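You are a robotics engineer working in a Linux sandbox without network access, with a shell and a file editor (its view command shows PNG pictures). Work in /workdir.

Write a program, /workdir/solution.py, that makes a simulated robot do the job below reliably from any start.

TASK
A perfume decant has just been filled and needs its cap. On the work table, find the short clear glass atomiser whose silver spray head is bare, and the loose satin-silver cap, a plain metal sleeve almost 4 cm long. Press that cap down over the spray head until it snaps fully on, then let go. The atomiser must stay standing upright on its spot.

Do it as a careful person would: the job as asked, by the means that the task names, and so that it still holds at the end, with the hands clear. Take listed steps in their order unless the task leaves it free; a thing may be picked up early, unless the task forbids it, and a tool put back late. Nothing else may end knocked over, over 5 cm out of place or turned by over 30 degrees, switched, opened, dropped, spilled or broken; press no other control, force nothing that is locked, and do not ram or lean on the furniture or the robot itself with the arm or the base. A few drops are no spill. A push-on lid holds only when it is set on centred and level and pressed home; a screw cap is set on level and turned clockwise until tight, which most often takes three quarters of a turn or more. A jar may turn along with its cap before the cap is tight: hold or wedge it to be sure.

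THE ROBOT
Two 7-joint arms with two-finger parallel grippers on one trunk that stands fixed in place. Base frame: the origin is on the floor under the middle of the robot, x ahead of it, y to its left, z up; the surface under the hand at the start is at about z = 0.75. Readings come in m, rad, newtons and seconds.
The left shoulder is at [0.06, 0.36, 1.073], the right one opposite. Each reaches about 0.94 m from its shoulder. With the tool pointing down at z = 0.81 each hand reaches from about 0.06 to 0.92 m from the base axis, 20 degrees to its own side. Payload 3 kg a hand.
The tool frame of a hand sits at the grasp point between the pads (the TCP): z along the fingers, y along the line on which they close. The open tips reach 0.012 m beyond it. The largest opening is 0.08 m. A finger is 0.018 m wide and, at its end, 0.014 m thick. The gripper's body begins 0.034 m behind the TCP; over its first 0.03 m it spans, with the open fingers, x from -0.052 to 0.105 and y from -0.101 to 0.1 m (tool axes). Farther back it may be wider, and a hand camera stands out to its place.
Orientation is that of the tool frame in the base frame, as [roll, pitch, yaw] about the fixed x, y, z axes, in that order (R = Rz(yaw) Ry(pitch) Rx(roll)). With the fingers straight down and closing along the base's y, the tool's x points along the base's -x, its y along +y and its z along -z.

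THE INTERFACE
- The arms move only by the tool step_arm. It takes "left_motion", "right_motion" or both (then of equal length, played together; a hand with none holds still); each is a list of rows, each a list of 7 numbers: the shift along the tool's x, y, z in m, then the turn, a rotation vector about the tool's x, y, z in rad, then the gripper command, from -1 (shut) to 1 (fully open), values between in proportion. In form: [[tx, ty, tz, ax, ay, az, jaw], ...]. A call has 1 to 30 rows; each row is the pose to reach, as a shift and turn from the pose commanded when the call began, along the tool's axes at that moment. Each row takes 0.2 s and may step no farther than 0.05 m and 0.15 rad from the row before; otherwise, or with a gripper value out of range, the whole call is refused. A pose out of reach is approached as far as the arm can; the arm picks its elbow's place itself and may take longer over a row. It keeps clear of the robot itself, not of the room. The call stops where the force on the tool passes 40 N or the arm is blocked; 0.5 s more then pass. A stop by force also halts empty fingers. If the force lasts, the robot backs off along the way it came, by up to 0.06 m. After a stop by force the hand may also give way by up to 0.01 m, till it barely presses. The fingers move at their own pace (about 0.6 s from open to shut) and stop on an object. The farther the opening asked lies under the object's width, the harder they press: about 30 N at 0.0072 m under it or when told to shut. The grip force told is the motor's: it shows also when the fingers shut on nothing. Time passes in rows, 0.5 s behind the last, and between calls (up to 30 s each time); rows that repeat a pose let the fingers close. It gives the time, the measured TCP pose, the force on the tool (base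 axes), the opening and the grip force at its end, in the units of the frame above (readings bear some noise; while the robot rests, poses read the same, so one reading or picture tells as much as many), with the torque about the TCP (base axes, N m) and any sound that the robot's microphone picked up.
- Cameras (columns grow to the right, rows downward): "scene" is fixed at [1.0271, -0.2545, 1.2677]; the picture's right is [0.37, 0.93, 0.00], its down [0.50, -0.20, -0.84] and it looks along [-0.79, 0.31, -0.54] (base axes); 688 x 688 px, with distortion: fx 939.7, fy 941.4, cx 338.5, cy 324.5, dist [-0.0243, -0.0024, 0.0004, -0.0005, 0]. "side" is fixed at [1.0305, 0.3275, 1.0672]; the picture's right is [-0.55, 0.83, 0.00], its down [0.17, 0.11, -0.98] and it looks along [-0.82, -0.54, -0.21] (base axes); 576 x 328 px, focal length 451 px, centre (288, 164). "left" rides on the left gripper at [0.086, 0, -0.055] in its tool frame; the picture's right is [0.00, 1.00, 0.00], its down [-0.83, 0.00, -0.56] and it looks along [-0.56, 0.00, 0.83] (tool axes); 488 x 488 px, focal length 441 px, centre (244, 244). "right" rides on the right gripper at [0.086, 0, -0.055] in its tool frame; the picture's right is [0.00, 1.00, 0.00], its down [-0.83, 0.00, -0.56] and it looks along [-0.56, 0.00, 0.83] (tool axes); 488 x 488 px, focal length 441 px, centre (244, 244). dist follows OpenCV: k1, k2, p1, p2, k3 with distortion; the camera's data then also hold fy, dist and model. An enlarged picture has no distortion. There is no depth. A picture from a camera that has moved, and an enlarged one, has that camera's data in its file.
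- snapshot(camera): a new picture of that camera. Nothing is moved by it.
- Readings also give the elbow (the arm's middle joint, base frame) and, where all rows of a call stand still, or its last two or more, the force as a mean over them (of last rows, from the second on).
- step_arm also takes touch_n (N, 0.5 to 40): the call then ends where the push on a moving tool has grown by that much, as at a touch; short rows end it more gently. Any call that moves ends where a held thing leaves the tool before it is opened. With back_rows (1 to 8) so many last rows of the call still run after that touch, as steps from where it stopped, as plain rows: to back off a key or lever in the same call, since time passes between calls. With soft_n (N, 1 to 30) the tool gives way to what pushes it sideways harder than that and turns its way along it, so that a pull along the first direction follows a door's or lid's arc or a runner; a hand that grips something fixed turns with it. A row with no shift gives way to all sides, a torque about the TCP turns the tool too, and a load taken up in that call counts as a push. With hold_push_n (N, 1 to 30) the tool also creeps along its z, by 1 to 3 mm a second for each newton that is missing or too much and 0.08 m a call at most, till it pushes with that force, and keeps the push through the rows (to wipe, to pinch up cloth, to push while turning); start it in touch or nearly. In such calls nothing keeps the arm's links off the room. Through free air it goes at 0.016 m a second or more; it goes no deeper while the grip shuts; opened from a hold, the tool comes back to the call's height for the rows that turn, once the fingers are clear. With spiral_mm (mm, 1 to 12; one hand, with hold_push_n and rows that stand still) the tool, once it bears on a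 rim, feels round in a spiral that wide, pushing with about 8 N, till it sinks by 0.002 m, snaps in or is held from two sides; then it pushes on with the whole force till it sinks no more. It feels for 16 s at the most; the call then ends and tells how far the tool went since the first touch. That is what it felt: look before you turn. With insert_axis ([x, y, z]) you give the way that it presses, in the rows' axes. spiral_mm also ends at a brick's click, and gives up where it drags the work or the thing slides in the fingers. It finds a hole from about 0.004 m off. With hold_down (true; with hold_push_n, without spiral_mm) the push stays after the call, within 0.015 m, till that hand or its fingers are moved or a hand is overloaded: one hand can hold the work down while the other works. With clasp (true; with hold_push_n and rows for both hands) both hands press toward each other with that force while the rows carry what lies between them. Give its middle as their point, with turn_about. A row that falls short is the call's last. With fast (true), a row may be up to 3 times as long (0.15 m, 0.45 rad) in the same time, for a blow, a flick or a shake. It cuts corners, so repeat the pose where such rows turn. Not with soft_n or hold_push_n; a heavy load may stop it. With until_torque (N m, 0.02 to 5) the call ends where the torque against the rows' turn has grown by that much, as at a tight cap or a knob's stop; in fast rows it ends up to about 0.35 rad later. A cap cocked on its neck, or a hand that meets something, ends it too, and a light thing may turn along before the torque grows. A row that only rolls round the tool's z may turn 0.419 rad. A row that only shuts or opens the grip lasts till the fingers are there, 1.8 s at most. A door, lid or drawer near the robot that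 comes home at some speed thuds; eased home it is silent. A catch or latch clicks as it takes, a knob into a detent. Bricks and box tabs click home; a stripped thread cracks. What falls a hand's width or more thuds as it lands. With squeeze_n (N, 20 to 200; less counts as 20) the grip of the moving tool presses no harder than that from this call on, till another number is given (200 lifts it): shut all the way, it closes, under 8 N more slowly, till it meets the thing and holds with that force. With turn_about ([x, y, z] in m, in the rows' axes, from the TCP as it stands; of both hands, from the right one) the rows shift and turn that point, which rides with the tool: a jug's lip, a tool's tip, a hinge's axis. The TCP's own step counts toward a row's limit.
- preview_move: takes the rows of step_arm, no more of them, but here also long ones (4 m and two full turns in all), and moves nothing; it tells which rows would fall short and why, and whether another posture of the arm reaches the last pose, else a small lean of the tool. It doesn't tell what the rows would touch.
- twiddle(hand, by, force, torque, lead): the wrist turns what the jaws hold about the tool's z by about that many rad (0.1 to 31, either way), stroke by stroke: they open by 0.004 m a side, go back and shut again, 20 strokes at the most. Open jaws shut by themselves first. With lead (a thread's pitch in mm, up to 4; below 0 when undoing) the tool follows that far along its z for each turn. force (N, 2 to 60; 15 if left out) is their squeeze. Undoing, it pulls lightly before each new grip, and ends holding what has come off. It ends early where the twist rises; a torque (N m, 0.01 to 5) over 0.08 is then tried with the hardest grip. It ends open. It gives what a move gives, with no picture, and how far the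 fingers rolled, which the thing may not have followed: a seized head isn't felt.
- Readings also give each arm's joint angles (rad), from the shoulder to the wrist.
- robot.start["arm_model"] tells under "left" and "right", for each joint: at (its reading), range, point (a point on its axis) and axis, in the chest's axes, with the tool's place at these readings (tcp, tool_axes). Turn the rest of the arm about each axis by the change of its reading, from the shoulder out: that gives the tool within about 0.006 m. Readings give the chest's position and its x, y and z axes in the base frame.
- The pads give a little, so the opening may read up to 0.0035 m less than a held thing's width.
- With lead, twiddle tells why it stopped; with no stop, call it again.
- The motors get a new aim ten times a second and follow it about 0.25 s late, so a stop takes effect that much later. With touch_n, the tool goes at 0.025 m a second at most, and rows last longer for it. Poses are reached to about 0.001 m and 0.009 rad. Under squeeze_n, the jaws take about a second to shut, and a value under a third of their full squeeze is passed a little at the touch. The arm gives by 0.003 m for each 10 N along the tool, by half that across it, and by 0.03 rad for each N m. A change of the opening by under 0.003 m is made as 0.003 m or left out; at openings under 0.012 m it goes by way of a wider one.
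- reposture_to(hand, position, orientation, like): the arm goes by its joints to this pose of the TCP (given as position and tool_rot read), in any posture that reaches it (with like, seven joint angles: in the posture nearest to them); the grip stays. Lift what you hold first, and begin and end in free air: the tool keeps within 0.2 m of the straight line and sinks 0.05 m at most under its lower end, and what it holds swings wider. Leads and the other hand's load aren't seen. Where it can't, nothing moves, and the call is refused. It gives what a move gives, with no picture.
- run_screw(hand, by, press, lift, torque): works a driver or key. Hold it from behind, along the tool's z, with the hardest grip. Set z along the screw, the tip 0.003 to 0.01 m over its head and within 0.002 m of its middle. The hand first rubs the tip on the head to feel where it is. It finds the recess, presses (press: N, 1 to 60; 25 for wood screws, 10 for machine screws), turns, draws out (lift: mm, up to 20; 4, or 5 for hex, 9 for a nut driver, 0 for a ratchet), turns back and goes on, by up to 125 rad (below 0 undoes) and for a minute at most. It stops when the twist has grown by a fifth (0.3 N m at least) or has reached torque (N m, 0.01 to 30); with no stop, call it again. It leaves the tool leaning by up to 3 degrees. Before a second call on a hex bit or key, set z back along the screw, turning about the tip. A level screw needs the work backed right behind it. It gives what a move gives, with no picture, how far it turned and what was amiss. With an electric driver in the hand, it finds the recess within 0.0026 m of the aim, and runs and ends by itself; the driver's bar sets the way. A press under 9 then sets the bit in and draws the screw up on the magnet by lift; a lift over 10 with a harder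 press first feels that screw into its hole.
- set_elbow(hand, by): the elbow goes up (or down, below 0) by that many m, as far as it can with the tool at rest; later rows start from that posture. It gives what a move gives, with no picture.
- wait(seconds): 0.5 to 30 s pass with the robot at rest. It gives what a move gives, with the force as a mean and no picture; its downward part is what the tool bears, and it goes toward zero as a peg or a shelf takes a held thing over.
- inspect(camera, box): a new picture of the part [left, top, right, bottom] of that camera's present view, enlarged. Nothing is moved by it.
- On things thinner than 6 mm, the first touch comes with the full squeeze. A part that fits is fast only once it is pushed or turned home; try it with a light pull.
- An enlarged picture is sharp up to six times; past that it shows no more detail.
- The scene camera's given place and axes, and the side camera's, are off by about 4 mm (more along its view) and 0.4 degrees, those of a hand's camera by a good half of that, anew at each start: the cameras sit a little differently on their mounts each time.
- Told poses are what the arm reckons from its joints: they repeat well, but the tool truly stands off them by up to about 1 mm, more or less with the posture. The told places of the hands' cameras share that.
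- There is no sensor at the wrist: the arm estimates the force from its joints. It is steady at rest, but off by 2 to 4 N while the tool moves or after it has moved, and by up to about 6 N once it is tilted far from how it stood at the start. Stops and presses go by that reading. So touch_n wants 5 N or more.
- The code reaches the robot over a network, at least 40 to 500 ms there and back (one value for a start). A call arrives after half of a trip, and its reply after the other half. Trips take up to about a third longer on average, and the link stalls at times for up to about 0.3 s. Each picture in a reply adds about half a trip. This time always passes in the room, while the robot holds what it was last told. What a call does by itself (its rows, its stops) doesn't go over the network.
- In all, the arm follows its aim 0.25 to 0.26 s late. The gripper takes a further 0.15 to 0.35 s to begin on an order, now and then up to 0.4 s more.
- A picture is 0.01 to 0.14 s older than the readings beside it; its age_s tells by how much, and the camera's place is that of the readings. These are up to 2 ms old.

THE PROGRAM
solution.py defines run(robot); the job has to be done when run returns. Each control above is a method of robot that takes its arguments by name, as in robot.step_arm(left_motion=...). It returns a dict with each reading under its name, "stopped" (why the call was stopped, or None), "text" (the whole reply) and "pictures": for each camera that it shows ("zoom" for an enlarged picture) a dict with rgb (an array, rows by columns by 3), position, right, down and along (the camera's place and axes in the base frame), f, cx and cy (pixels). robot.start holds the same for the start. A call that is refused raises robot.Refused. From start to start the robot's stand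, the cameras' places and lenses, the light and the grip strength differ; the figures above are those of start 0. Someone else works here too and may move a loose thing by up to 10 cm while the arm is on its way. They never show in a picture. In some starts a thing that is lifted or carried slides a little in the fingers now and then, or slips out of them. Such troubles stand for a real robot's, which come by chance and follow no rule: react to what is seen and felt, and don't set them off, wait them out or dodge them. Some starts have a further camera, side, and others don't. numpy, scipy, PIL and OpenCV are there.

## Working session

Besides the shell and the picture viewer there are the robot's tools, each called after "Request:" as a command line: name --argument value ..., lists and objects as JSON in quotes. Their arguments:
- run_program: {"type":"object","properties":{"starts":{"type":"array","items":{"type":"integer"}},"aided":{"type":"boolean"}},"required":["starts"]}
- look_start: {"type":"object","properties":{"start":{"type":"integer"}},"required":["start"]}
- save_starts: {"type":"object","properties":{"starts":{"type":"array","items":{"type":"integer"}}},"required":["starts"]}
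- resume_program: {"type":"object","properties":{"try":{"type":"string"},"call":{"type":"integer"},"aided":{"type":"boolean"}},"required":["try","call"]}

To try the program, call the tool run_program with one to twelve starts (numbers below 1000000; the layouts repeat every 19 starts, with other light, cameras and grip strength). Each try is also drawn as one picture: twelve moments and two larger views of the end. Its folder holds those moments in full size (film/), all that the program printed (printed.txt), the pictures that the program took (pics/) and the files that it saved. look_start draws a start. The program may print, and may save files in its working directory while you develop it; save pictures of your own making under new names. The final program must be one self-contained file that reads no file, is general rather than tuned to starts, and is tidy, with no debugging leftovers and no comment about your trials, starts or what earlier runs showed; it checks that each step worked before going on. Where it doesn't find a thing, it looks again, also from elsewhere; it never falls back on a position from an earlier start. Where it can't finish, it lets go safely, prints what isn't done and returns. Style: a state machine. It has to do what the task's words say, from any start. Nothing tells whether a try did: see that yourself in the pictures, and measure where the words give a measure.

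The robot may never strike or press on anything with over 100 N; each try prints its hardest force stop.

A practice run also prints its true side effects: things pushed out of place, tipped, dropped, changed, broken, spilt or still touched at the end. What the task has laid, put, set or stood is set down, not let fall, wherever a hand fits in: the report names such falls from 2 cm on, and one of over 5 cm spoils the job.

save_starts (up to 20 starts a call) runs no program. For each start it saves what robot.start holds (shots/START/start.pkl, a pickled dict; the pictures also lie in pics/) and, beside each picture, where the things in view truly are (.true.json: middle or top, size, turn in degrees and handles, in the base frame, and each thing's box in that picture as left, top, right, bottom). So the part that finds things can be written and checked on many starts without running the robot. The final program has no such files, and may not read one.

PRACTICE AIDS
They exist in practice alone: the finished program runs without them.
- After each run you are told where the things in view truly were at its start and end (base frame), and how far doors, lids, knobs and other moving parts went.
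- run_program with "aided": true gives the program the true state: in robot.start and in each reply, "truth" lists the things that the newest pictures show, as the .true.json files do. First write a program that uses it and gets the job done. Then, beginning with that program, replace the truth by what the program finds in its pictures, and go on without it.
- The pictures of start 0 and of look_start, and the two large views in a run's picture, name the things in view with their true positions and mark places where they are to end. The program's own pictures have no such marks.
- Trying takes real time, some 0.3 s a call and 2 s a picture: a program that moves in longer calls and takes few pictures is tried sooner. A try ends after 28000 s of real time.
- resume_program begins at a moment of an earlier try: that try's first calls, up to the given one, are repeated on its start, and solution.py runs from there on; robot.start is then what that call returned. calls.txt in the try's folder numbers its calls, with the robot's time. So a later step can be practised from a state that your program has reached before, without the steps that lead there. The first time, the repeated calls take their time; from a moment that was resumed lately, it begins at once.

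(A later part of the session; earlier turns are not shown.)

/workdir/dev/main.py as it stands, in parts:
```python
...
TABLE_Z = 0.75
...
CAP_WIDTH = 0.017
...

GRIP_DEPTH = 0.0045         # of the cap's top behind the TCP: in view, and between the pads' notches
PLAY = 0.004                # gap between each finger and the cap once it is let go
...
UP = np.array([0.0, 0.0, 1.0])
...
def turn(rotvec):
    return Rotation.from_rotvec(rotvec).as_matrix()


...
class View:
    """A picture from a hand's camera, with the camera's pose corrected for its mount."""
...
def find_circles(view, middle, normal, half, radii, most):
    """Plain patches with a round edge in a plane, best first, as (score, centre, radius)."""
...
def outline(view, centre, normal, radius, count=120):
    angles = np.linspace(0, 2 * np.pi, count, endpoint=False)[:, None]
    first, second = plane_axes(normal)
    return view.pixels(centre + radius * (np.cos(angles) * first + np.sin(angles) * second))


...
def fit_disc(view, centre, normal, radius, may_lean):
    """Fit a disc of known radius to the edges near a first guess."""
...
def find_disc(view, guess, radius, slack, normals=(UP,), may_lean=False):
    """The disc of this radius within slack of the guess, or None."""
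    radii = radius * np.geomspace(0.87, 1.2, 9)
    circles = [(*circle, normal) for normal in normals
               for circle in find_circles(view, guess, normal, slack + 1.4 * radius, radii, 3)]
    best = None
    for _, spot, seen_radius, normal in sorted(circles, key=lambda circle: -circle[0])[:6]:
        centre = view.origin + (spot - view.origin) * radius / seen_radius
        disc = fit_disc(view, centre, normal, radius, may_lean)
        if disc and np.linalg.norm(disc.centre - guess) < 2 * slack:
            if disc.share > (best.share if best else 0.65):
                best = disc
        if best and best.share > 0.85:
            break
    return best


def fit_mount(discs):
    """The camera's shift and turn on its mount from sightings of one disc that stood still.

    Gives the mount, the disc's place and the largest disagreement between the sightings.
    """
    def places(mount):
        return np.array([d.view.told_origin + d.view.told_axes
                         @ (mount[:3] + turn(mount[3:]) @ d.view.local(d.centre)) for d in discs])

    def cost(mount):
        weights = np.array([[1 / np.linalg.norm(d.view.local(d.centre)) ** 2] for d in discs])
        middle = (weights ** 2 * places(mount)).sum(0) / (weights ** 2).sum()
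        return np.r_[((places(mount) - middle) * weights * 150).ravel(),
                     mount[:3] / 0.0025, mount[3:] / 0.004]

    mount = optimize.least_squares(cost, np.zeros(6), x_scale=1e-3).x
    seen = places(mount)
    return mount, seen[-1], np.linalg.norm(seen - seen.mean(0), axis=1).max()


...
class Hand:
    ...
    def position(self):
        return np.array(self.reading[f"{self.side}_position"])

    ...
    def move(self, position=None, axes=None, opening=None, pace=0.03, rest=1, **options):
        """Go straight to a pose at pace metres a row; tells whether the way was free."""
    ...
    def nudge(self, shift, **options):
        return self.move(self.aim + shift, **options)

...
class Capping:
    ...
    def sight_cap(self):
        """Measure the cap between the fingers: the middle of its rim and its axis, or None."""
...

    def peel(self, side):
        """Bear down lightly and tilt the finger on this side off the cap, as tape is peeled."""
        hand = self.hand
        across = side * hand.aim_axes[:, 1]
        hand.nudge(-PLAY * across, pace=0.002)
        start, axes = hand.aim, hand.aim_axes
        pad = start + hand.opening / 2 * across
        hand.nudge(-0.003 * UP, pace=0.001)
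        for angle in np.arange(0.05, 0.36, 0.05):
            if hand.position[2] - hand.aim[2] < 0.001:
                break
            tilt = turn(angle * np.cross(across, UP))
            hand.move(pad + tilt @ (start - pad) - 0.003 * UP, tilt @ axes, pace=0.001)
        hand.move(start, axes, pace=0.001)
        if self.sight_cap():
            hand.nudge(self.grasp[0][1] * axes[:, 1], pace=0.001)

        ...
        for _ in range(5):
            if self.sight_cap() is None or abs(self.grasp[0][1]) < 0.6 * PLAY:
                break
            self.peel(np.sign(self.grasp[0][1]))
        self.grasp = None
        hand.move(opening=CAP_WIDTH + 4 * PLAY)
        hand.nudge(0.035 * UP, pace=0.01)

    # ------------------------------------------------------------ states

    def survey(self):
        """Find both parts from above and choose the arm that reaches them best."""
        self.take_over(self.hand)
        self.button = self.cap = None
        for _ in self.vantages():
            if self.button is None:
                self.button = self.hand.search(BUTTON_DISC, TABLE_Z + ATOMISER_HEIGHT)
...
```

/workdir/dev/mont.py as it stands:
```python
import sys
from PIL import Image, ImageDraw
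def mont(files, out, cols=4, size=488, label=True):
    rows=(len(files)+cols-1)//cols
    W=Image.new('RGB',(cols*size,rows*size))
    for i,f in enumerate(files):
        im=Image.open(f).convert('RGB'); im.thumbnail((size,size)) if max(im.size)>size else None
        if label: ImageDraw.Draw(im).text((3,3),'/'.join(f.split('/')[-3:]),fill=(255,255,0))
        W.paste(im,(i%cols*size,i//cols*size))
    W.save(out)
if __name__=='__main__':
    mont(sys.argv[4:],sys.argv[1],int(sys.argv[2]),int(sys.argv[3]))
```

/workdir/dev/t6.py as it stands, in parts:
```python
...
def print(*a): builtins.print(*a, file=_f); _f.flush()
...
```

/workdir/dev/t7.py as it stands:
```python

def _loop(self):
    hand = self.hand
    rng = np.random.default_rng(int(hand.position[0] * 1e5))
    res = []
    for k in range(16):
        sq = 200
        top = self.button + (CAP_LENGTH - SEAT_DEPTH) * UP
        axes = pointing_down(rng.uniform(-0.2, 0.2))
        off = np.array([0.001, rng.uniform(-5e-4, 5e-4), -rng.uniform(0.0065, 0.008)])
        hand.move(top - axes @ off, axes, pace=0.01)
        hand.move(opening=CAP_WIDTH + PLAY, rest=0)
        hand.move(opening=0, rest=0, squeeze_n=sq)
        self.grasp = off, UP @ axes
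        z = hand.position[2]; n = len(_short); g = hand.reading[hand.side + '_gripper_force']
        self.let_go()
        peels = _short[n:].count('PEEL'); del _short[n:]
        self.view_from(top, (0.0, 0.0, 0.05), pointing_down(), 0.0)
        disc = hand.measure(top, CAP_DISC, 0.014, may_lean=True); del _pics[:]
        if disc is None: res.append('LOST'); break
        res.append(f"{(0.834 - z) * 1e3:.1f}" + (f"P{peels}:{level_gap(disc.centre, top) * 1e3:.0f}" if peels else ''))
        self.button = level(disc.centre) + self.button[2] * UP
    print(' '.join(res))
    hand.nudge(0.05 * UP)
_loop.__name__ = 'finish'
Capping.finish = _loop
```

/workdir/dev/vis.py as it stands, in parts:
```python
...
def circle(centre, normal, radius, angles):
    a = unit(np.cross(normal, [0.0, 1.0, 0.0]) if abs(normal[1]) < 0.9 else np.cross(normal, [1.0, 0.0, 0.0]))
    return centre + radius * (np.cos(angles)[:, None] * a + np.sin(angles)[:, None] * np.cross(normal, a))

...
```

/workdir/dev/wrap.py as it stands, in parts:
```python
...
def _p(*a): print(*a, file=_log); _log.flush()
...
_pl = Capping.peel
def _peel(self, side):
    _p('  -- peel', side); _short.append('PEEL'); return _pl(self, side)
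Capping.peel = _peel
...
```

Request:
run_program --starts '[6,9,3]' --aided true

```text
start 6: the program ran to its end; ended at 339 s after 277 calls; force stops 0; side effects: none; picture: runs/019_start6/film.png
truly, at the start (base frame, m): spray pump middle [0.52, -0.09, 0.787], turned 90.0 degrees; toner cap middle [0.751, -0.264, 0.918], turned 178.0 degrees; long satin overcap middle [0.52, 0.05, 0.768], turned 90.0 degrees; toner bottle middle [0.751, -0.264, 0.835], turned 178.0 degrees; lettered box lid middle [0.622, -0.504, 0.778], turned 91.0 degrees; short silver-capped atomiser button middle [0.52, -0.09, 0.817], slid to -0.0 (shut 0.0, open 0.003); test tube middle [0.753, 0.167, 0.832], turned 90.0 degrees; test tube middle [0.752, 0.142, 0.832], turned 90.0 degrees; test tube middle [0.75, 0.117, 0.832], turned 90.0 degrees; flat gift box middle [0.622, -0.504, 0.77], turned 91.0 degrees; test tube middle [0.748, 0.092, 0.832], turned 90.0 degrees; test tube middle [0.746, 0.067, 0.832], turned 90.0 degrees; square sample cap middle [0.781, 0.14, 0.842], turned 86.0 degrees; square sample cap middle [0.782, 0.165, 0.838], turned 98.0 degrees; short silver-capped perfume atomiser middle [0.52, -0.09, 0.777], turned 90.0 degrees; wide sample cap middle [0.777, 0.09, 0.82], turned 90.0 degrees
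truly, at the end (base frame, m): spray pump middle [0.52, -0.089, 0.787], turned 91.0 degrees; long satin overcap middle [0.52, -0.089, 0.816], turned 111.0 degrees; short silver-capped atomiser button middle [0.52, -0.089, 0.817], slid to -0.0 (shut 0.0, open 0.003); short silver-capped perfume atomiser middle [0.52, -0.089, 0.777], turned 91.0 degrees; flacon cap middle [0.733, -0.071, 0.764], turned 84.0 degrees; flacon cap middle [0.729, -0.179, 0.764], turned 93.0 degrees; toner cap middle [0.751, -0.264, 0.918], turned 178.0 degrees; test tube middle [0.746, 0.067, 0.832], turned 90.0 degrees; toner bottle middle [0.751, -0.264, 0.835], turned 178.0 degrees; test tube middle [0.748, 0.092, 0.832], turned 90.0 degrees; dropper cap middle [0.797, 0.0, 0.806], turned 125.0 degrees; black perfume flacon middle [0.786, -0.077, 0.764], turned 84.0 degrees; test tube middle [0.75, 0.117, 0.832], turned 90.0 degrees; green perfume flacon middle [0.781, -0.176, 0.764], turned 93.0 degrees; dropper bottle middle [0.797, 0.0, 0.785], turned 125.0 degrees; wide sample cap middle [0.777, 0.09, 0.82], turned 90.0 degrees
truly, parts that move: short silver-capped atomiser button slides from 0 (shut) to 3 (open) mm: -0 at the start, -0 to -0 on the way, -0 at the end
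8.4 7.6 8.3 7.6 8.4 7.5 7.9 8.4 7.7P1:1 7.4 7.5P1:1 7.6P1:1 7.3 8.1 7.4P1:2 7.4P1:2
survey calibrate grip carry align lower | press heard: snap check

start 9: the program ran to its end; ended at 307 s after 283 calls; force stops 0; side effects: none; picture: runs/019_start9/film.png
truly, at the start (base frame, m): spray pump middle [0.62, -0.04, 0.787], turned 90.0 degrees; short silver-capped atomiser button middle [0.62, -0.04, 0.817], slid to -0.0 (shut 0.0, open 0.003); short silver-capped perfume atomiser middle [0.62, -0.04, 0.777], turned 90.0 degrees; toner cap middle [0.851, -0.214, 0.918], turned 178.0 degrees; long satin overcap middle [0.62, 0.1, 0.768], turned 90.0 degrees; test tube middle [0.853, 0.217, 0.832], turned 90.0 degrees; test tube middle [0.852, 0.192, 0.832], turned 90.0 degrees; test tube middle [0.85, 0.167, 0.832], turned 90.0 degrees; test tube middle [0.848, 0.142, 0.832], turned 90.0 degrees; square sample cap middle [0.881, 0.19, 0.842], turned 86.0 degrees; test tube middle [0.846, 0.117, 0.832], turned 90.0 degrees; toner bottle middle [0.851, -0.214, 0.835], turned 178.0 degrees; wide sample cap middle [0.877, 0.14, 0.82], turned 90.0 degrees; test tube rack middle [0.863, 0.154, 0.786], turned 86.0 degrees; flacon cap middle [0.829, -0.129, 0.764], turned 93.0 degrees; gold-capped sample vial middle [0.877, 0.14, 0.787], turned 90.0 degrees
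truly, at the end (base frame, m): spray pump middle [0.621, -0.037, 0.787], turned 89.0 degrees; long satin overcap middle [0.621, -0.037, 0.816], turned 89.0 degrees; short silver-capped atomiser button middle [0.621, -0.037, 0.817], slid to -0.0 (shut 0.0, open 0.003); short silver-capped perfume atomiser middle [0.621, -0.037, 0.777], turned 89.0 degrees; flacon cap middle [0.833, -0.021, 0.764], turned 84.0 degrees; flacon cap middle [0.829, -0.129, 0.764], turned 93.0 degrees; toner cap middle [0.851, -0.214, 0.918], turned 178.0 degrees; test tube middle [0.846, 0.117, 0.832], turned 90.0 degrees; toner bottle middle [0.851, -0.214, 0.835], turned 178.0 degrees; test tube middle [0.848, 0.142, 0.832], turned 90.0 degrees; dropper cap middle [0.896, 0.049, 0.806], turned 125.0 degrees; black perfume flacon middle [0.886, -0.027, 0.764], turned 84.0 degrees; test tube middle [0.85, 0.167, 0.832], turned 90.0 degrees; green perfume flacon middle [0.881, -0.126, 0.764], turned 93.0 degrees; dropper bottle middle [0.896, 0.049, 0.785], turned 125.0 degrees; wide sample cap middle [0.877, 0.14, 0.82], turned 90.0 degrees
truly, parts that move: short silver-capped atomiser button slides from 0 (shut) to 3 (open) mm: -0 at the start, -0 to -0 on the way, -0 at the end
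7.3 6.3 5.5P1:1 6.6 6.9 6.6 7.5 5.8P1:0 7.4 7.7 6.3 7.1 6.6 6.7 7.4P1:1 7.3P4:4
survey calibrate grip carry align lower | press heard: snap check

start 3: the program ran to its end; ended at 376 s after 323 calls; force stops 0; side effects: none; picture: runs/019_start3/film.png
truly, at the start (base frame, m): spray pump middle [0.57, -0.09, 0.787], turned 90.0 degrees; test tube middle [0.803, 0.167, 0.832], turned 90.0 degrees; test tube middle [0.802, 0.142, 0.832], turned 90.0 degrees; test tube middle [0.8, 0.117, 0.832], turned 90.0 degrees; test tube middle [0.798, 0.092, 0.832], turned 90.0 degrees; square sample cap middle [0.832, 0.165, 0.838], turned 98.0 degrees; short silver-capped atomiser button middle [0.57, -0.09, 0.817], slid to -0.0 (shut 0.0, open 0.003); square sample cap middle [0.831, 0.14, 0.842], turned 86.0 degrees; test tube middle [0.796, 0.067, 0.832], turned 90.0 degrees; long satin overcap middle [0.57, 0.05, 0.768], turned 90.0 degrees; wide sample cap middle [0.827, 0.09, 0.82], turned 90.0 degrees; short silver-capped perfume atomiser middle [0.57, -0.09, 0.777], turned 90.0 degrees; red-capped sample vial middle [0.832, 0.165, 0.796], turned 98.0 degrees; yellow-capped sample vial middle [0.831, 0.14, 0.798], turned 86.0 degrees; test tube rack middle [0.813, 0.104, 0.786], turned 86.0 degrees; gold-capped sample vial middle [0.827, 0.09, 0.787], turned 90.0 degrees
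truly, at the end (base frame, m): spray pump middle [0.571, -0.092, 0.787], turned 89.0 degrees; long satin overcap middle [0.571, -0.092, 0.816], turned 89.0 degrees; short silver-capped atomiser button middle [0.571, -0.092, 0.817], slid to -0.0 (shut 0.0, open 0.003); short silver-capped perfume atomiser middle [0.571, -0.092, 0.777], turned 89.0 degrees; flacon cap middle [0.783, -0.071, 0.764], turned 84.0 degrees; flacon cap middle [0.779, -0.179, 0.764], turned 93.0 degrees; toner cap middle [0.801, -0.264, 0.918], turned 178.0 degrees; test tube middle [0.796, 0.067, 0.832], turned 90.0 degrees; toner bottle middle [0.801, -0.264, 0.835], turned 178.0 degrees; test tube middle [0.798, 0.092, 0.832], turned 90.0 degrees; dropper cap middle [0.847, 0.0, 0.806], turned 125.0 degrees; black perfume flacon middle [0.836, -0.077, 0.764], turned 84.0 degrees; sample cap middle [0.833, -0.239, 0.815], turned 90.0 degrees; test tube middle [0.8, 0.117, 0.832], turned 90.0 degrees; green perfume flacon middle [0.831, -0.176, 0.764], turned 93.0 degrees; dropper bottle middle [0.847, 0.0, 0.785], turned 125.0 degrees
truly, parts that move: short silver-capped atomiser button slides from 0 (shut) to 3 (open) mm: -0 at the start, -0 to -0 on the way, -0 at the end
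9.2 8.4 8.5 8.3 8.8 7.8 7.7P1:1 9.0 8.0P1:2 8.5 7.9P5:2 7.9 8.3 8.2P1:3 8.0P5:2 9.5
survey calibrate grip carry align lower | press heard: snap check
```

```bash
cd /workdir; for s in 6 9 3; do grep -B1 -- "-- peel" runs/019_start$s/log.txt | grep held | cut -c1-40 | tr '\n' ' '; echo; done; python3 - <<'E'
L=open('runs/019_start3/log.txt').read().split('\n')
idx=[i for i,l in enumerate(L) if '-- peel' in l]
for l in L[idx[2]-4:idx[4]+2]:
    if 'disc' not in l: print(l[:150])
E
```

```text
    held [ 1.47  4.56 -7.89] rim-button      held [ 0.96 -4.42 -7.42] rim-button      held [ 0.31  4.98 -7.42] rim-button      held [ 0.74 -4.54 -7.38] rim-button      held [ 0.55 -4.66 -7.7 ] rim-button  
    held [ 0.66 -4.76 -6.11] rim-button      held [ 1.28 -4.58 -6.42] rim-button      held [ 0.95  4.53 -7.86] rim-button      held [ 0.69  4.09 -7.31] rim-button      held [ 0.88  3.85 -6.7 ] rim-button      held [ 1.14  3.04 -7.81] rim-button      held [ 1.01  2.84 -6.98] rim-button  
    held [ 0.66 -4.3  -6.76] rim-button      held [ 0.26 -4.71 -7.16] rim-button      held [ 0.9  -4.58 -6.66] rim-button      held [ 0.1  -2.8  -6.55] rim-button      held [ 0.49 -3.27 -6.49] rim-button      held [ 0.04 -3.88 -6.33] rim-button      held [ 0.6  -4.07 -6.49] rim-button      held [ 1.06 -5.01 -7.46] rim-button      held [ 0.96  4.67 -7.15] rim-button      held [ 1.   -2.92 -7.39] rim-button      held [ 0.16 -3.16 -7.11] rim-button      held [ 0.27 -3.52 -7.26] rim-button      held [ 0.84 -3.98 -7.1 ] rim-button  
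  219.0 r p[571.7 -91.3 826.2] e[-0.34  0.02 -0.06] F[-0.5, 0.5, 0.3] w0.0249 g0.0 
    truth [(' overcap', [0.571, -0.094, 0.816], 1, 90.0), ('atomiser', [0.57, -0.094, 0.778], 1, 90.0)]
    held [ 0.9  -4.58 -6.66] rim-button [  0.27  -4.05 -24.3 ]
  -- peel -1.0
  220.8 r p[571.  -87.  826.1] e[-0.59  0.34 -0.16] F[0.1, -0.4, -1.3] w0.025 g0.0 
  222.4 r p[571.  -87.4 823.5] e[-0.59 -0.06  0.24] F[-0.2, -0.5, -0.3] w0.025 g0.1 
  224.1 r p[571.1 -87.4 825.9] e[-0.49 -0.06 -0.36] F[0.0, 0.2, -1.3] w0.025 g0.0 
    truth [(' overcap', [0.57, -0.09, 0.816], 2, 89.0), ('atomiser', [0.57, -0.092, 0.778], 2, 89.0)]
    held [ 0.24 -3.55 -7.12] rim-button [  0.36  -0.99 -24.14]
  226.0 r p[571.2 -90.9 825.9] e[-0.79 -0.03 -0.36] F[-1.2, 1.5, -1.1] w0.025 g0.1 
    truth [(' overcap', [0.57, -0.093, 0.816], 0, 89.0), ('atomiser', [0.57, -0.093, 0.777], 0, 89.0)]
    held [ 0.1  -2.8  -6.55] rim-button [  0.57  -2.63 -24.73]
  -- peel -1.0
  227.8 r p[571.5 -86.3 825.9] e[-0.04  0.59 -0.36] F[-0.3, -0.4, -1.4] w0.025 g0.0 
  229.4 r p[571.4 -86.5 823.5] e[-0.14  0.39  0.24] F[-0.8, 0.5, -1.6] w0.025 g0.0 
  231.1 r p[571.5 -86.7 826.1] e[-0.04  0.19 -0.16] F[-0.4, 0.7, -1.3] w0.025 g0.1 
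    truth [(' overcap', [0.57, -0.09, 0.816], 2, 89.0), ('atomiser', [0.57, -0.091, 0.778], 2, 89.0)]
    held [ 0.49 -3.42 -7.09] rim-button [  0.48  -0.49 -23.96]
  233.0 r p[571.4 -90.2 826.1] e[-0.52  0.09 -0.16] F[-0.2, 1.4, -2.1] w0.025 g0.0 
    truth [(' overcap', [0.57, -0.092, 0.816], 0, 89.0), ('atomiser', [0.57, -0.092, 0.777], 0, 89.0)]
    held [ 0.49 -3.27 -6.49] rim-button [  0.4   -2.42 -24.59]
  -- peel -1.0
  234.8 r p[571.7 -86.3 825.7] e[ 0.22  0.02 -0.56] F[-0.3, 1.8, -1.9] w0.025 g0.0 
```

```bash
cd /workdir; python3 - <<'E'
s = open('dev/main.py').read()
old = s[s.index('    def peel(self, side):'):s.index('    # ------------------------------------------------------------ states')]
new = '''    def peel(self, across, axis):
        """Stand the cap up, bear down lightly and tilt the finger off it, as tape is peeled."""
        hand = self.hand
        leaning = (hand.position[2] - TABLE_Z) * axis @ across
        hand.nudge(-np.clip(leaning, 0.0, PLAY) * across, pace=0.002)
        start, axes = hand.aim, hand.aim_axes
        pad = start + hand.opening / 2 * across
        hand.nudge(-0.003 * UP, pace=0.001)
        for angle in np.arange(0.05, 0.36, 0.05):
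            if hand.position[2] - hand.aim[2] < 0.001:
                break
            tilt = turn(angle * np.cross(across, UP))
            hand.move(pad + tilt @ (start - pad) - 0.003 * UP, tilt @ axes, pace=0.001)
        hand.move(start, axes, pace=0.001)
        hand.nudge(PLAY * across, pace=0.001)

    def let_go(self):
        """Open the fingers, see that the cap doesn't go along with one of them, and lift them."""
        hand = self.hand
        hand.move(opening=CAP_WIDTH + 2 * PLAY)
        for _ in range(5):
            seen = self.sight_cap()
            aside = self.grasp[0][1]
            if seen is None or abs(aside) < 0.6 * PLAY:
                break
            self.peel(np.sign(aside) * hand.aim_axes[:, 1], seen[1])
        self.grasp = None
        hand.move(opening=CAP_WIDTH + 4 * PLAY)
        hand.nudge(0.035 * UP, pace=0.01)

'''
s = s.replace(old, new)
open('dev/main.py', 'w').write(s)
w = open('dev/wrap.py').read()
w = w.replace("def _peel(self, side):", "def _peel(self, *a):").replace("_p('  -- peel', side)", "_p('  -- peel')").replace("_pl(self, side)", "_pl(self, *a)")
open('dev/wrap.py', 'w').write(w)
t = open('dev/t7.py').read()
t = t.replace("range(16)", "range(40)").replace("-rng.uniform(0.0065, 0.008)", "-(rng.uniform(0.0, 0.005) if k < 30 else rng.uniform(0.0062, 0.0072))").replace('(0.834 - z) * 1e3', '-z * 1e3').replace("z = hand.position[2]; n =", "self.sight_cap(); z = self.grasp[0][2]; n =")
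open('dev/t7.py', 'w').write(t)
E
cat dev/main.py dev/wrap.py dev/t7.py > solution.py
```

```text
(no output)
```

Request:
run_program --starts '[6,8]' --aided true

```text
start 6: the program ran to its end; ended at 630 s after 537 calls; force stops 0; side effects: none; picture: runs/020_start6/film.png
truly, at the start (base frame, m): spray pump middle [0.52, -0.09, 0.787], turned 90.0 degrees; toner cap middle [0.751, -0.264, 0.918], turned 178.0 degrees; long satin overcap middle [0.52, 0.05, 0.768], turned 90.0 degrees; toner bottle middle [0.751, -0.264, 0.835], turned 178.0 degrees; lettered box lid middle [0.622, -0.504, 0.778], turned 91.0 degrees; short silver-capped atomiser button middle [0.52, -0.09, 0.817], slid to -0.0 (shut 0.0, open 0.003); test tube middle [0.753, 0.167, 0.832], turned 90.0 degrees; test tube middle [0.752, 0.142, 0.832], turned 90.0 degrees; test tube middle [0.75, 0.117, 0.832], turned 90.0 degrees; flat gift box middle [0.622, -0.504, 0.77], turned 91.0 degrees; test tube middle [0.748, 0.092, 0.832], turned 90.0 degrees; test tube middle [0.746, 0.067, 0.832], turned 90.0 degrees; square sample cap middle [0.781, 0.14, 0.842], turned 86.0 degrees; square sample cap middle [0.782, 0.165, 0.838], turned 98.0 degrees; short silver-capped perfume atomiser middle [0.52, -0.09, 0.777], turned 90.0 degrees; wide sample cap middle [0.777, 0.09, 0.82], turned 90.0 degrees
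truly, at the end (base frame, m): spray pump middle [0.52, -0.1, 0.787], turned 89.0 degrees; long satin overcap middle [0.52, -0.1, 0.816], turned 90.0 degrees; short silver-capped atomiser button middle [0.52, -0.1, 0.817], slid to -0.0 (shut 0.0, open 0.003); short silver-capped perfume atomiser middle [0.52, -0.1, 0.777], turned 89.0 degrees; flacon cap middle [0.733, -0.071, 0.764], turned 84.0 degrees; flacon cap middle [0.729, -0.179, 0.764], turned 93.0 degrees; toner cap middle [0.751, -0.264, 0.918], turned 178.0 degrees; test tube middle [0.746, 0.067, 0.832], turned 90.0 degrees; toner bottle middle [0.751, -0.264, 0.835], turned 178.0 degrees; dropper cap middle [0.797, 0.0, 0.806], turned 125.0 degrees; test tube middle [0.748, 0.092, 0.832], turned 90.0 degrees; black perfume flacon middle [0.786, -0.077, 0.764], turned 84.0 degrees; green perfume flacon middle [0.781, -0.176, 0.764], turned 93.0 degrees; test tube middle [0.75, 0.117, 0.832], turned 90.0 degrees; dropper bottle middle [0.797, 0.0, 0.785], turned 125.0 degrees; wide sample cap middle [0.777, 0.09, 0.82], turned 90.0 degrees
truly, parts that move: short silver-capped atomiser button slides from 0 (shut) to 3 (open) mm: -0 at the start, -0 to -0 on the way, -0 at the end
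3.2 4.0 3.1 2.9 0.8 1.4 1.2P1:4 1.0 -0.2P1:0 3.7 0.2 1.7 2.3 3.0 1.4 4.1 3.3 0.9 2.5 0.0 3.0 3.9 3.8 1.5 3.7 4.4 4.2 3.4 4.0 4.5 7.2P1:2 5.8 6.3 6.5 6.3 6.3 6.9P1:4 7.1 6.3 6.7
survey calibrate grip carry align lower | press heard: snap check none none none

start 8: the program ran to its end; ended at 512 s after 523 calls; force stops 0; side effects: none; picture: runs/020_start8/film.png
truly, at the start (base frame, m): spray pump middle [0.62, -0.09, 0.787], turned 90.0 degrees; long satin overcap middle [0.62, 0.05, 0.768], turned 90.0 degrees; short silver-capped atomiser button middle [0.62, -0.09, 0.817], slid to -0.0 (shut 0.0, open 0.003); short silver-capped perfume atomiser middle [0.62, -0.09, 0.777], turned 90.0 degrees; toner cap middle [0.851, -0.264, 0.918], turned 178.0 degrees; test tube middle [0.853, 0.167, 0.832], turned 90.0 degrees; white wiping cloth middle [0.725, 0.42, 0.754], its own corners [[0.788, 0.364, 0.754], [0.77, 0.492, 0.754], [0.661, 0.477, 0.754], [0.679, 0.348, 0.755]], 100% lying open; test tube middle [0.852, 0.142, 0.832], turned 90.0 degrees; test tube middle [0.85, 0.117, 0.832], turned 90.0 degrees; large storage basket middle [0.726, 0.482, 0.83], turned 89.0 degrees; test tube middle [0.848, 0.092, 0.832], turned 90.0 degrees; test tube middle [0.846, 0.067, 0.832], turned 90.0 degrees; lettered box lid middle [0.722, -0.504, 0.778], turned 91.0 degrees; toner bottle middle [0.851, -0.264, 0.835], turned 178.0 degrees; test tube rack middle [0.863, 0.104, 0.786], turned 86.0 degrees; flat gift box middle [0.722, -0.504, 0.77], turned 91.0 degrees
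truly, at the end (base frame, m): spray pump middle [0.619, -0.095, 0.787], turned 91.0 degrees; long satin overcap middle [0.619, -0.095, 0.816], turned 91.0 degrees; short silver-capped atomiser button middle [0.619, -0.095, 0.817], slid to -0.0 (shut 0.0, open 0.003); short silver-capped perfume atomiser middle [0.619, -0.095, 0.777], turned 91.0 degrees; flacon cap middle [0.833, -0.071, 0.764], turned 84.0 degrees; toner cap middle [0.851, -0.264, 0.918], turned 178.0 degrees; test tube middle [0.846, 0.067, 0.832], turned 90.0 degrees; toner bottle middle [0.851, -0.264, 0.835], turned 178.0 degrees; test tube middle [0.848, 0.092, 0.832], turned 90.0 degrees; dropper cap middle [0.897, 0.0, 0.806], turned 125.0 degrees; black perfume flacon middle [0.886, -0.077, 0.764], turned 84.0 degrees; green perfume flacon middle [0.881, -0.176, 0.764], turned 93.0 degrees; test tube middle [0.85, 0.117, 0.832], turned 90.0 degrees; dropper bottle middle [0.897, 0.0, 0.785], turned 125.0 degrees; white-capped sample tube middle [0.883, -0.239, 0.781], turned 90.0 degrees; test tube middle [0.852, 0.142, 0.832], turned 90.0 degrees
truly, parts that move: short silver-capped atomiser button slides from 0 (shut) to 3 (open) mm: -0 at the start, -0 to -0 on the way, -0 at the end
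-0.3 2.7 3.8 3.2 2.9 3.6 2.4 3.5 0.0 3.2 0.0 4.5 0.9 1.1 2.3 1.4 0.2 4.4 0.6 3.3 4.1 1.5 4.2 0.9 0.9 3.9 3.3 -0.1 1.2 2.8 6.4P1:5 6.3P1:3 7.0 6.3P1:6 7.1 5.9 6.3 6.1 6.5P1:3 6.1
survey calibrate grip carry align lower | press heard: snap check none
```

```bash
cd /workdir; sed -i 's/^GRIP_DEPTH = 0.0045 /GRIP_DEPTH = 0.0035 /' dev/main.py; grep -h -B3 -A3 NONE runs/020_start*/log.txt | cut -c1-150; ls runs/020_start6/pics | wc -l
```

```text
    held [ 1.22 -0.48 -4.48] rim-button [ -0.06  -0.38 -24.16]
  469.4 r p[519.5 -95.9 829. ] e[ 0.18 -0.12 -0.03] F[0.5, 0.3, 2.2] w0.0249 g0.0 
    truth [(' overcap', [0.519, -0.095, 0.816], 0, 91.0), ('atomiser', [0.519, -0.095, 0.777], 0, 91.0)]
    disc 1 0.00769 NONE [518.22 -96.18 833.48]
    truth [(' overcap', [0.519, -0.095, 0.816], 0, 91.0), ('atomiser', [0.519, -0.095, 0.777], 0, 91.0)]
    disc 2 0.00769 c [518.25 -95.56 833.46] n [-0.14 -0.11] share 0.99
    held [ 1.28  0.14 -4.46] rim-button [ -0.03  -0.08 -24.18]
--
  479.8 r p[519.5 -96.3 826.1] e[ 0.24 -0.21 -0.17] F[0.1, 0.2, 2.8] w0.021 g0.0 
  481.1 r p[519.5 -96.3 826.3] e[ 0.24 -0.21  0.03] F[0.3, 0.3, 3.6] w0.0162 g43.9 
    truth [(' overcap', [0.519, -0.096, 0.816], 1, 91.0), ('atomiser', [0.519, -0.095, 0.778], 1, 91.0)]
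    disc 0 0.00769 NONE [518.5  -95.8  833.46]
    truth [(' overcap', [0.519, -0.096, 0.816], 1, 91.0), ('atomiser', [0.519, -0.095, 0.778], 1, 91.0)]
    disc 1 0.00769 NONE [518.5  -95.8  833.46]
  483.6 r p[519.4 -96.3 826.3] e[ 0.14 -0.21  0.03] F[0.4, 0.5, 3.3] w0.0252 g0.1 
    truth [(' overcap', [0.519, -0.099, 0.816], 4, 91.0), ('atomiser', [0.519, -0.097, 0.778], 4, 91.0)]
    disc 2 0.00769 c [ 517.86 -101.1   834.14] n [-0.34 -4.05] share 0.82
--
  546.6 r p[519.9 -97.9 827.1] e[ 0.11 -0.22  0.03] F[1.1, 0.3, 1.6] w0.021 g0.0 
  547.9 r p[519.9 -98.  827.1] e[ 0.11 -0.32  0.03] F[1.0, 0.2, 1.5] w0.0159 g43.8 
    truth [(' overcap', [0.52, -0.098, 0.816], 0, 90.0), ('atomiser', [0.52, -0.097, 0.778], 0, 90.0)]
    disc 0 0.00769 NONE [518.85 -98.18 833.46]
    truth [(' overcap', [0.52, -0.098, 0.816], 0, 90.0), ('atomiser', [0.52, -0.097, 0.778], 0, 90.0)]
    disc 1 0.00769 c [518.58 -98.1  833.4 ] n [-0.13 -0.34] share 0.98
    held [ 1.28 -0.33 -6.3 ] rim-button [ -0.09  -0.05 -24.23]
  550.3 r p[519.9 -98.  827.1] e[ 0.11 -0.32  0.03] F[1.0, 0.3, 1.5] w0.0249 g0.0 
    truth [(' overcap', [0.52, -0.097, 0.816], 0, 90.0), ('atomiser', [0.52, -0.097, 0.777], 0, 90.0)]
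    disc 2 0.00769 NONE [518.57 -98.11 833.4 ]
    truth [(' overcap', [0.52, -0.097, 0.816], 0, 90.0), ('atomiser', [0.52, -0.097, 0.777], 0, 90.0)]
    disc 3 0.00769 c [518.67 -97.89 833.32] n [-0.13 -0.1 ] share 0.98
    held [ 1.23 -0.09 -6.22] rim-button [  0.     0.02 -24.31]
--
    held [ 1.32 -0.37 -6.71] rim-button [ -0.14  -0.19 -24.12]
  621.6 r p[ 519.8 -100.7  826.8] e[ 0.19  0.34 -0.31] F[0.3, -1.5, 0.8] w0.0249 g0.0 
    truth [(' overcap', [0.52, -0.1, 0.816], 0, 90.0), ('atomiser', [0.52, -0.1, 0.777], 0, 89.0)]
    disc 1 0.00769 NONE [ 518.44 -100.87  833.51]
    truth [(' overcap', [0.52, -0.1, 0.816], 0, 90.0), ('atomiser', [0.52, -0.1, 0.777], 0, 89.0)]
    disc 2 0.00769 c [ 518.3  -100.79  833.6 ] n [-0.05 -0.13] share 0.97
    held [ 1.47 -0.31 -6.8 ] rim-button [ -0.32  -0.07 -24.03]
--
  258.9 r p[620.  -88.8 832.4] e[ 0.44 -0.62 -0.14] F[-0.2, 0.3, 0.3] w0.021 g0.0 
  260.1 r p[620.  -88.7 832.4] e[ 0.44 -0.52 -0.14] F[-0.1, 0.5, 0.4] w0.0159 g38.0 
    truth [(' overcap', [0.62, -0.089, 0.816], 0, 91.0), ('atomiser', [0.62, -0.089, 0.778], 0, 91.0)]
    disc 0 0.00769 NONE [619.04 -89.07 833.01]
    truth [(' overcap', [0.62, -0.089, 0.816], 0, 91.0), ('atomiser', [0.62, -0.089, 0.778], 0, 91.0)]
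    disc 1 0.00769 c [618.28 -88.62 832.95] n [-0.13  0.2 ] share 0.99
    held [ 1.69  0.29 -0.56] rim-button [ -0.23  -0.19 -24.41]
--
  493.0 r p[620.3 -90.3 826.7] e[ 0.6  -0.55  0.14] F[-0.8, -0.1, -1.9] w0.0248 g0.1 
  494.8 r p[619.8 -94.6 826.5] e[ 0.77 -0.91 -0.06] F[-1.5, 0.7, -1.8] w0.0248 g0.1 
    truth [(' overcap', [0.62, -0.095, 0.816], 0, 91.0), ('atomiser', [0.62, -0.095, 0.777], 0, 91.0)]
    disc 2 0.00769 NONE [618.06 -98.91 833.22]
    truth [(' overcap', [0.62, -0.095, 0.816], 0, 91.0), ('atomiser', [0.62, -0.095, 0.777], 0, 91.0)]
    disc 3 0.00769 c [618.52 -94.04 832.65] n [-0.24 -0.21] share 0.95
    held [ 1.32  0.34 -6.16] rim-button [  0.11  -3.44 -24.71]
318
```

```bash
cd /workdir; grep -E " (469\.[4-9]|481\.[1-9]|547\.9|548\.[0-2]|550\.[3-6]|621\.[6-9]) s" runs/020_start6/calls.txt; ls runs/020_start6/pics | tail -8; cat runs/020_start6/pics/$(ls runs/020_start6/pics | grep json | tail -1) | head -c 900
```

```text
398 469.4 s step_arm
399 469.6 s inspect
408 481.1 s step_arm
409 481.4 s inspect
410 481.8 s inspect
465 547.9 s step_arm
466 548.2 s inspect
468 550.3 s step_arm
529 621.6 s step_arm
530 621.9 s inspect
578_zoom.json
578_zoom.png
580_zoom.json
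580_zoom.png
581_zoom.json
581_zoom.png
586_zoom.json
586_zoom.png
{"position": [0.4325, -0.1006, 0.9372], "right": [-0.0038, 1.0, -0.0031], "down": [0.8261, 0.0049, 0.5635], "along": [0.5635, -0.0003, -0.8261], "f": 1516.3, "cx": 254.3, "cy": 99.7, "age_s": 0.09}
```

```bash
cd /workdir; cat > dev/dbg.py <<'E'
import sys, json, glob, re, numpy as np
from PIL import Image
sys.path.insert(0, '/workdir/dev'); import main as m
np.set_printoptions(precision=2, suppress=True, linewidth=200)
def load(f):
    d = json.load(open(f[:-4] + '.json')); d['rgb'] = np.array(Image.open(f).convert('RGB')); return d
def cases(run):
    """(zoom file, log line, mount) for every find_disc call."""
    zs = sorted(glob.glob(run + '/pics/*_zoom.png'), key=lambda f: int(f.split('/')[-1].split('_')[0]))
    mount = np.zeros(6); out = []
    for l in open(run + '/log.txt'):
        if l.startswith('    mount'): mount = np.array(re.findall(r'\[(.*?)\]', l)[0].split(), float) / 1e3
        if l.startswith('    disc'): out.append((l.strip(), mount))
    return [(z, *o) for z, o in zip(zs, out)], len(zs), len(out)
E
python3 - <<'E'
import sys; sys.path.insert(0,'/workdir/dev')
from dbg import *
import cv2
C,a,b=cases('runs/020_start6'); print(a,b)
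ims=[]
for z,l,mount in C:
    if 'NONE' not in l: continue
    g=np.array(re.findall(r'\[(.*?)\]',l)[0].split(),float)/1e3
    v=m.View(load(z),mount); R=m.CAP_DISC
    cs=m.find_circles(v,g,m.UP,0.005+1.4*R,R*np.geomspace(0.87,1.2,9),3)
    print(z,l)
    im=v.rgb.astype(np.uint8).copy()
    for sc,spot,r in cs:
        c=v.origin+(spot-v.origin)*R/r
        d=m.fit_disc(v,c,m.UP,R,True)
        print('  ',round(sc,2),(spot-g)*1e3,round(r/R,3),(c-g)*1e3, d and ((d.centre-g)*1e3, d.share))
    sc,spot,r=cs[0]; c=v.origin+(spot-v.origin)*R/r
    for p in m.outline(v,c,m.UP,R,40): cv2.circle(im,tuple(int(x) for x in p),2,(255,0,0),-1)
    d=m.fit_disc(v,c,m.UP,R,True)
    if d:
        for p in m.outline(v,d.centre,d.normal,R,40): cv2.circle(im,tuple(int(x) for x in p),2,(0,255,0),-1)
    ims.append(im)
Image.fromarray(np.hstack(ims[:4])).save('/tmp/a.png')
E
```

```text
153 153
runs/020_start6/pics/443_zoom.png disc 1 0.00769 NONE [518.22 -96.18 833.48]
   0.7 [-0.16 -0.96  0.  ] 0.87 [12.36 -3.02 -7.17] (array([ 9.31, -1.65, -4.98]), np.float64(0.49166666666666664))
runs/020_start6/pics/454_zoom.png disc 0 0.00769 NONE [518.5  -95.8  833.46]
   0.19 [-1.27 -0.96  0.  ] 1.107 [-9.41 -0.62  4.42] (array([-0.3 , -0.67,  0.14]), np.float64(0.9425287356321839))
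runs/020_start6/pics/455_zoom.png disc 1 0.00769 NONE [518.5  -95.8  833.46]
   0.2 [-1.27 -0.96  0.  ] 1.064 [-6.3  -0.75  2.73] (array([-0.45, -0.66,  0.23]), np.float64(0.9523809523809523))
runs/020_start6/pics/513_zoom.png disc 0 0.00769 NONE [518.85 -98.18 833.46]
   0.57 [ 0.96 -0.96  0.  ] 0.87 [13.6  -3.49 -6.95] (array([ 7.55, -2.29, -3.37]), np.float64(0.5227272727272727))
   0.15 [-12.42  13.54   0.  ] 0.943 [-8.1  13.39 -2.82] None
runs/020_start6/pics/516_zoom.png disc 2 0.00769 NONE [518.57 -98.11 833.4 ]
   0.57 [ 0.96 -0.96  0.  ] 0.87 [13.56 -3.47 -6.96] (array([ 9.24, -2.42, -4.73]), np.float64(0.6344086021505376))
   0.18 [ -7.96 -15.46   0.  ] 0.87 [  3.31 -20.14  -6.96] None
   0.16 [ 2.07 15.77  0.  ] 0.87 [14.84 15.75 -6.96] None
runs/020_start6/pics/580_zoom.png disc 1 0.00769 NONE [ 518.44 -100.87  833.51]
   0.35 [ 0.96 -0.96  0.  ] 0.87 [13.66 -2.9  -6.89] (array([ 7.38, -1.84, -3.45]), np.float64(0.6067415730337079))
   0.16 [ -7.96 -15.46   0.  ] 0.87 [  3.41 -19.56  -6.89] None
```

View /tmp/a.png

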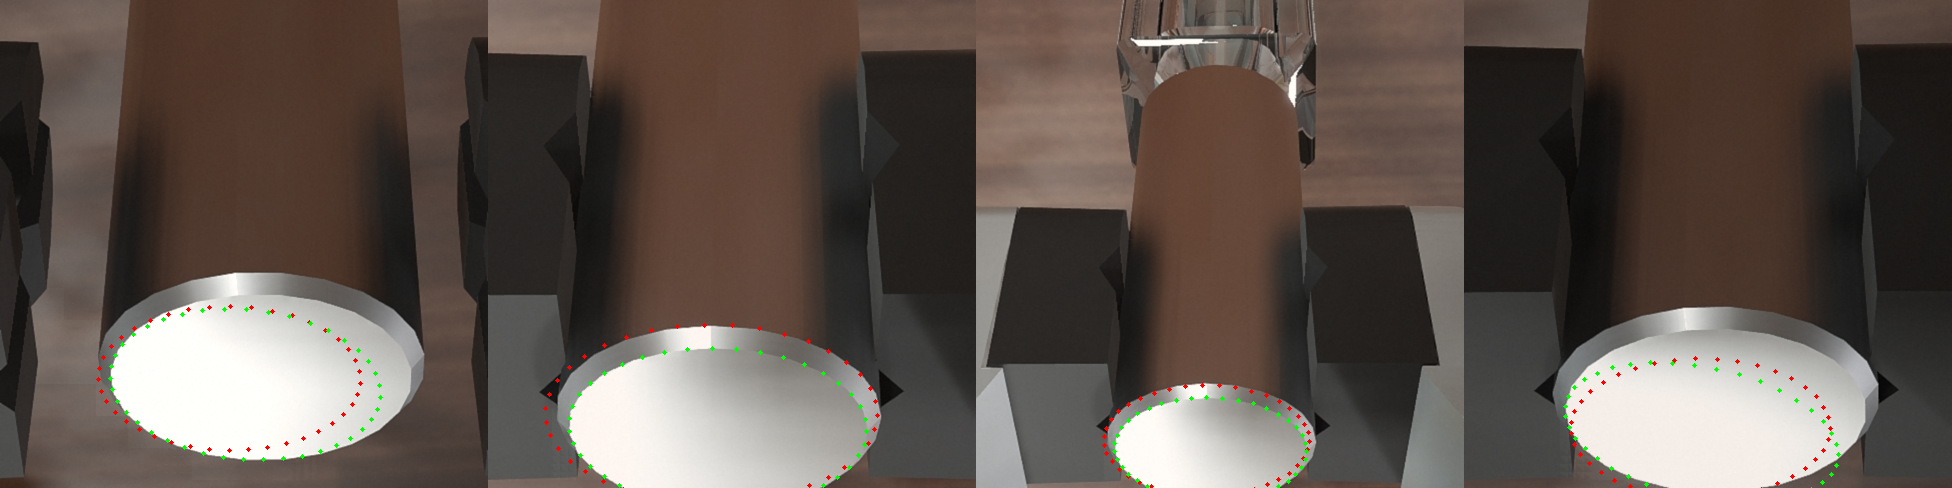

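```bash
cd /workdir; python3 - <<'E'
s = open('dev/main.py').read()
old = s[s.index('    best = None\n    for _, spot, seen_radius'):s.index('def fit_mount')]
new = '''    starts = []
    for _, spot, seen_radius, normal in sorted(circles, key=lambda circle: -circle[0])[:5]:
        starts += [(view.origin + (spot - view.origin) * radius / seen_radius, normal), (spot, normal)]
    starts.insert(2, (guess, normals[0]))
    best = None
    for centre, normal in starts:
        disc = fit_disc(view, centre, normal, radius, may_lean)
        if disc and np.linalg.norm(disc.centre - guess) < 2 * slack:
            if disc.share > (best.share if best else 0.7):
                best = disc
        if best and best.share > 0.88:
            break
    return best


'''
s = s.replace(old, new)
open('dev/main.py', 'w').write(s)
E
cat > dev/reg.py <<'E'
from dbg import *
from multiprocessing import Pool
def one(c):
    z, l, mount = c
    rng = np.random.default_rng(len(l) + len(z) + int(z.split('/')[-1].split('_')[0]))
    g = np.array(re.findall(r'\[(.*?)\]', l)[0].split(), float) / 1e3
    R = float(l.split()[2]); v = m.View(load(z), mount)
    lean = R > 0.005 and 'n [0. 0.]' not in l
    d = m.find_disc(v, g + rng.normal(0, 0.0012, 3), R, 0.005, may_lean=lean)
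    return z, l, (None if d is None else (np.linalg.norm(d.centre - g) * 1e3, d.share))
if __name__ == '__main__':
    C = [c for r in sys.argv[1:] for c in cases(r)[0]]
    res = Pool(8).map(one, C)
    ok = np.array([r[2] for r in res if r[2]])
    print(len(res), 'none', sum(r[2] is None for r in res), 'err pct', np.percentile(ok[:, 0], [50, 90, 99]), 'share pct', np.percentile(ok[:, 1], [0, 1, 10, 50]))
    for r in res:
        if r[2] is None or r[2][0] > 0.8 or r[2][1] < 0.8: print(r[0], r[1][:90], r[2] and np.round(r[2], 2))
E
cd dev; nproc; OMP_NUM_THREADS=1 python3 reg.py ../runs/020_start* ../runs/019_start* ../runs/018_start* 2>&1 | head -30
```

```text
2
937 none 17 err pct [0.01 0.01 3.35] share pct [0.76 0.81 0.93 0.98]
../runs/020_start6/pics/011_zoom.png disc 4 0.0042 c [517.89 -90.61 823.59] n [0. 0.] share 0.79 [0.01 0.79]
../runs/020_start6/pics/455_zoom.png disc 1 0.00769 NONE [518.5  -95.8  833.46] [0.83 0.95]
../runs/020_start8/pics/297_zoom.png disc 0 0.00769 NONE [619.04 -89.07 833.01] [0.8  0.98]
../runs/020_start8/pics/552_zoom.png disc 2 0.00769 NONE [618.06 -98.91 833.22] None
../runs/019_start3/pics/089_zoom.png disc 0 0.00769 c [570.37 -91.95 832.81] n [-0.11  0.05] share 0.98 None
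../runs/019_start3/pics/179_zoom.png disc 0 0.00769 NONE [569.65 -92.75 832.71] [4.52 1.  ]
../runs/019_start3/pics/190_zoom.png disc 2 0.00769 NONE [571.01 -93.12 833.56] [2.06 0.99]
../runs/019_start3/pics/191_zoom.png disc 3 0.00769 c [581.95 -94.73 828.19] n [ -2.05 -14.05] share 0.67 None
../runs/019_start3/pics/193_zoom.png disc 4 0.00769 NONE [581.45 -99.43 827.99] None
../runs/019_start3/pics/194_zoom.png disc 5 0.00769 c [586.52 -95.61 826.67] n [  1.73 -21.19] share 0.67 None
../runs/019_start3/pics/280_zoom.png disc 0 0.00769 NONE [571.3  -94.73 832.54] None
../runs/019_start3/pics/320_zoom.png disc 2 0.00769 NONE [571.91 -86.75 832.16] None
../runs/019_start3/pics/344_zoom.png disc 10 0.00769 NONE [571.47 -89.83 832.69] [1.29 0.92]
../runs/019_start6/pics/011_zoom.png disc 4 0.0042 c [517.79 -90.53 823.74] n [0. 0.] share 0.79 [0.01 0.79]
../runs/019_start6/pics/096_zoom.png disc 1 0.00769 NONE [518.31 -89.47 833.3 ] [0.83 0.81]
../runs/019_start6/pics/108_zoom.png disc 0 0.00769 NONE [518.49 -89.63 833.57] None
../runs/019_start6/pics/109_zoom.png disc 1 0.00769 NONE [518.49 -89.63 833.57] None
../runs/019_start6/pics/133_zoom.png disc 0 0.00769 NONE [518.73 -89.78 833.58] [7.7 0.9]
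../runs/019_start6/pics/134_zoom.png disc 1 0.00769 NONE [518.73 -89.78 833.58] None
../runs/019_start6/pics/157_zoom.png disc 0 0.00769 NONE [518.31 -90.08 833.52] None
../runs/019_start6/pics/158_zoom.png disc 1 0.00769 NONE [518.31 -90.08 833.52] None
../runs/019_start6/pics/169_zoom.png disc 0 0.00769 NONE [518.7  -89.98 833.47] None
../runs/019_start6/pics/170_zoom.png disc 1 0.00769 NONE [518.7  -89.98 833.47] None
../runs/019_start6/pics/181_zoom.png disc 0 0.00769 NONE [518.96 -89.78 833.81] [5.11 0.76]
../runs/019_start6/pics/189_zoom.png disc 2 0.00769 NONE [518.07 -89.08 833.49] [2.4  0.99]
../runs/019_start6/pics/219_zoom.png disc 1 0.00769 NONE [519.3  -91.71 833.52] [0.9  0.98]
../runs/019_start6/pics/220_zoom.png disc 2 0.00769 NONE [519.3  -91.71 833.52] [1.02 0.95]
../runs/019_start6/pics/221_zoom.png disc 3 0.00769 NONE [519.3  -91.71 833.52] [0.89 1.01]
../runs/019_start6/pics/222_zoom.png disc 4 0.00769 NONE [519.3  -91.71 833.52] [0.98 0.94]
```

```bash
cd /workdir; python3 dev/mont.py /tmp/a.png 4 400 runs/019_start3/pics/{089,191,280,320}_zoom.png runs/019_start6/pics/{108,133,158,181}_zoom.png
```

```text
(no output)
```

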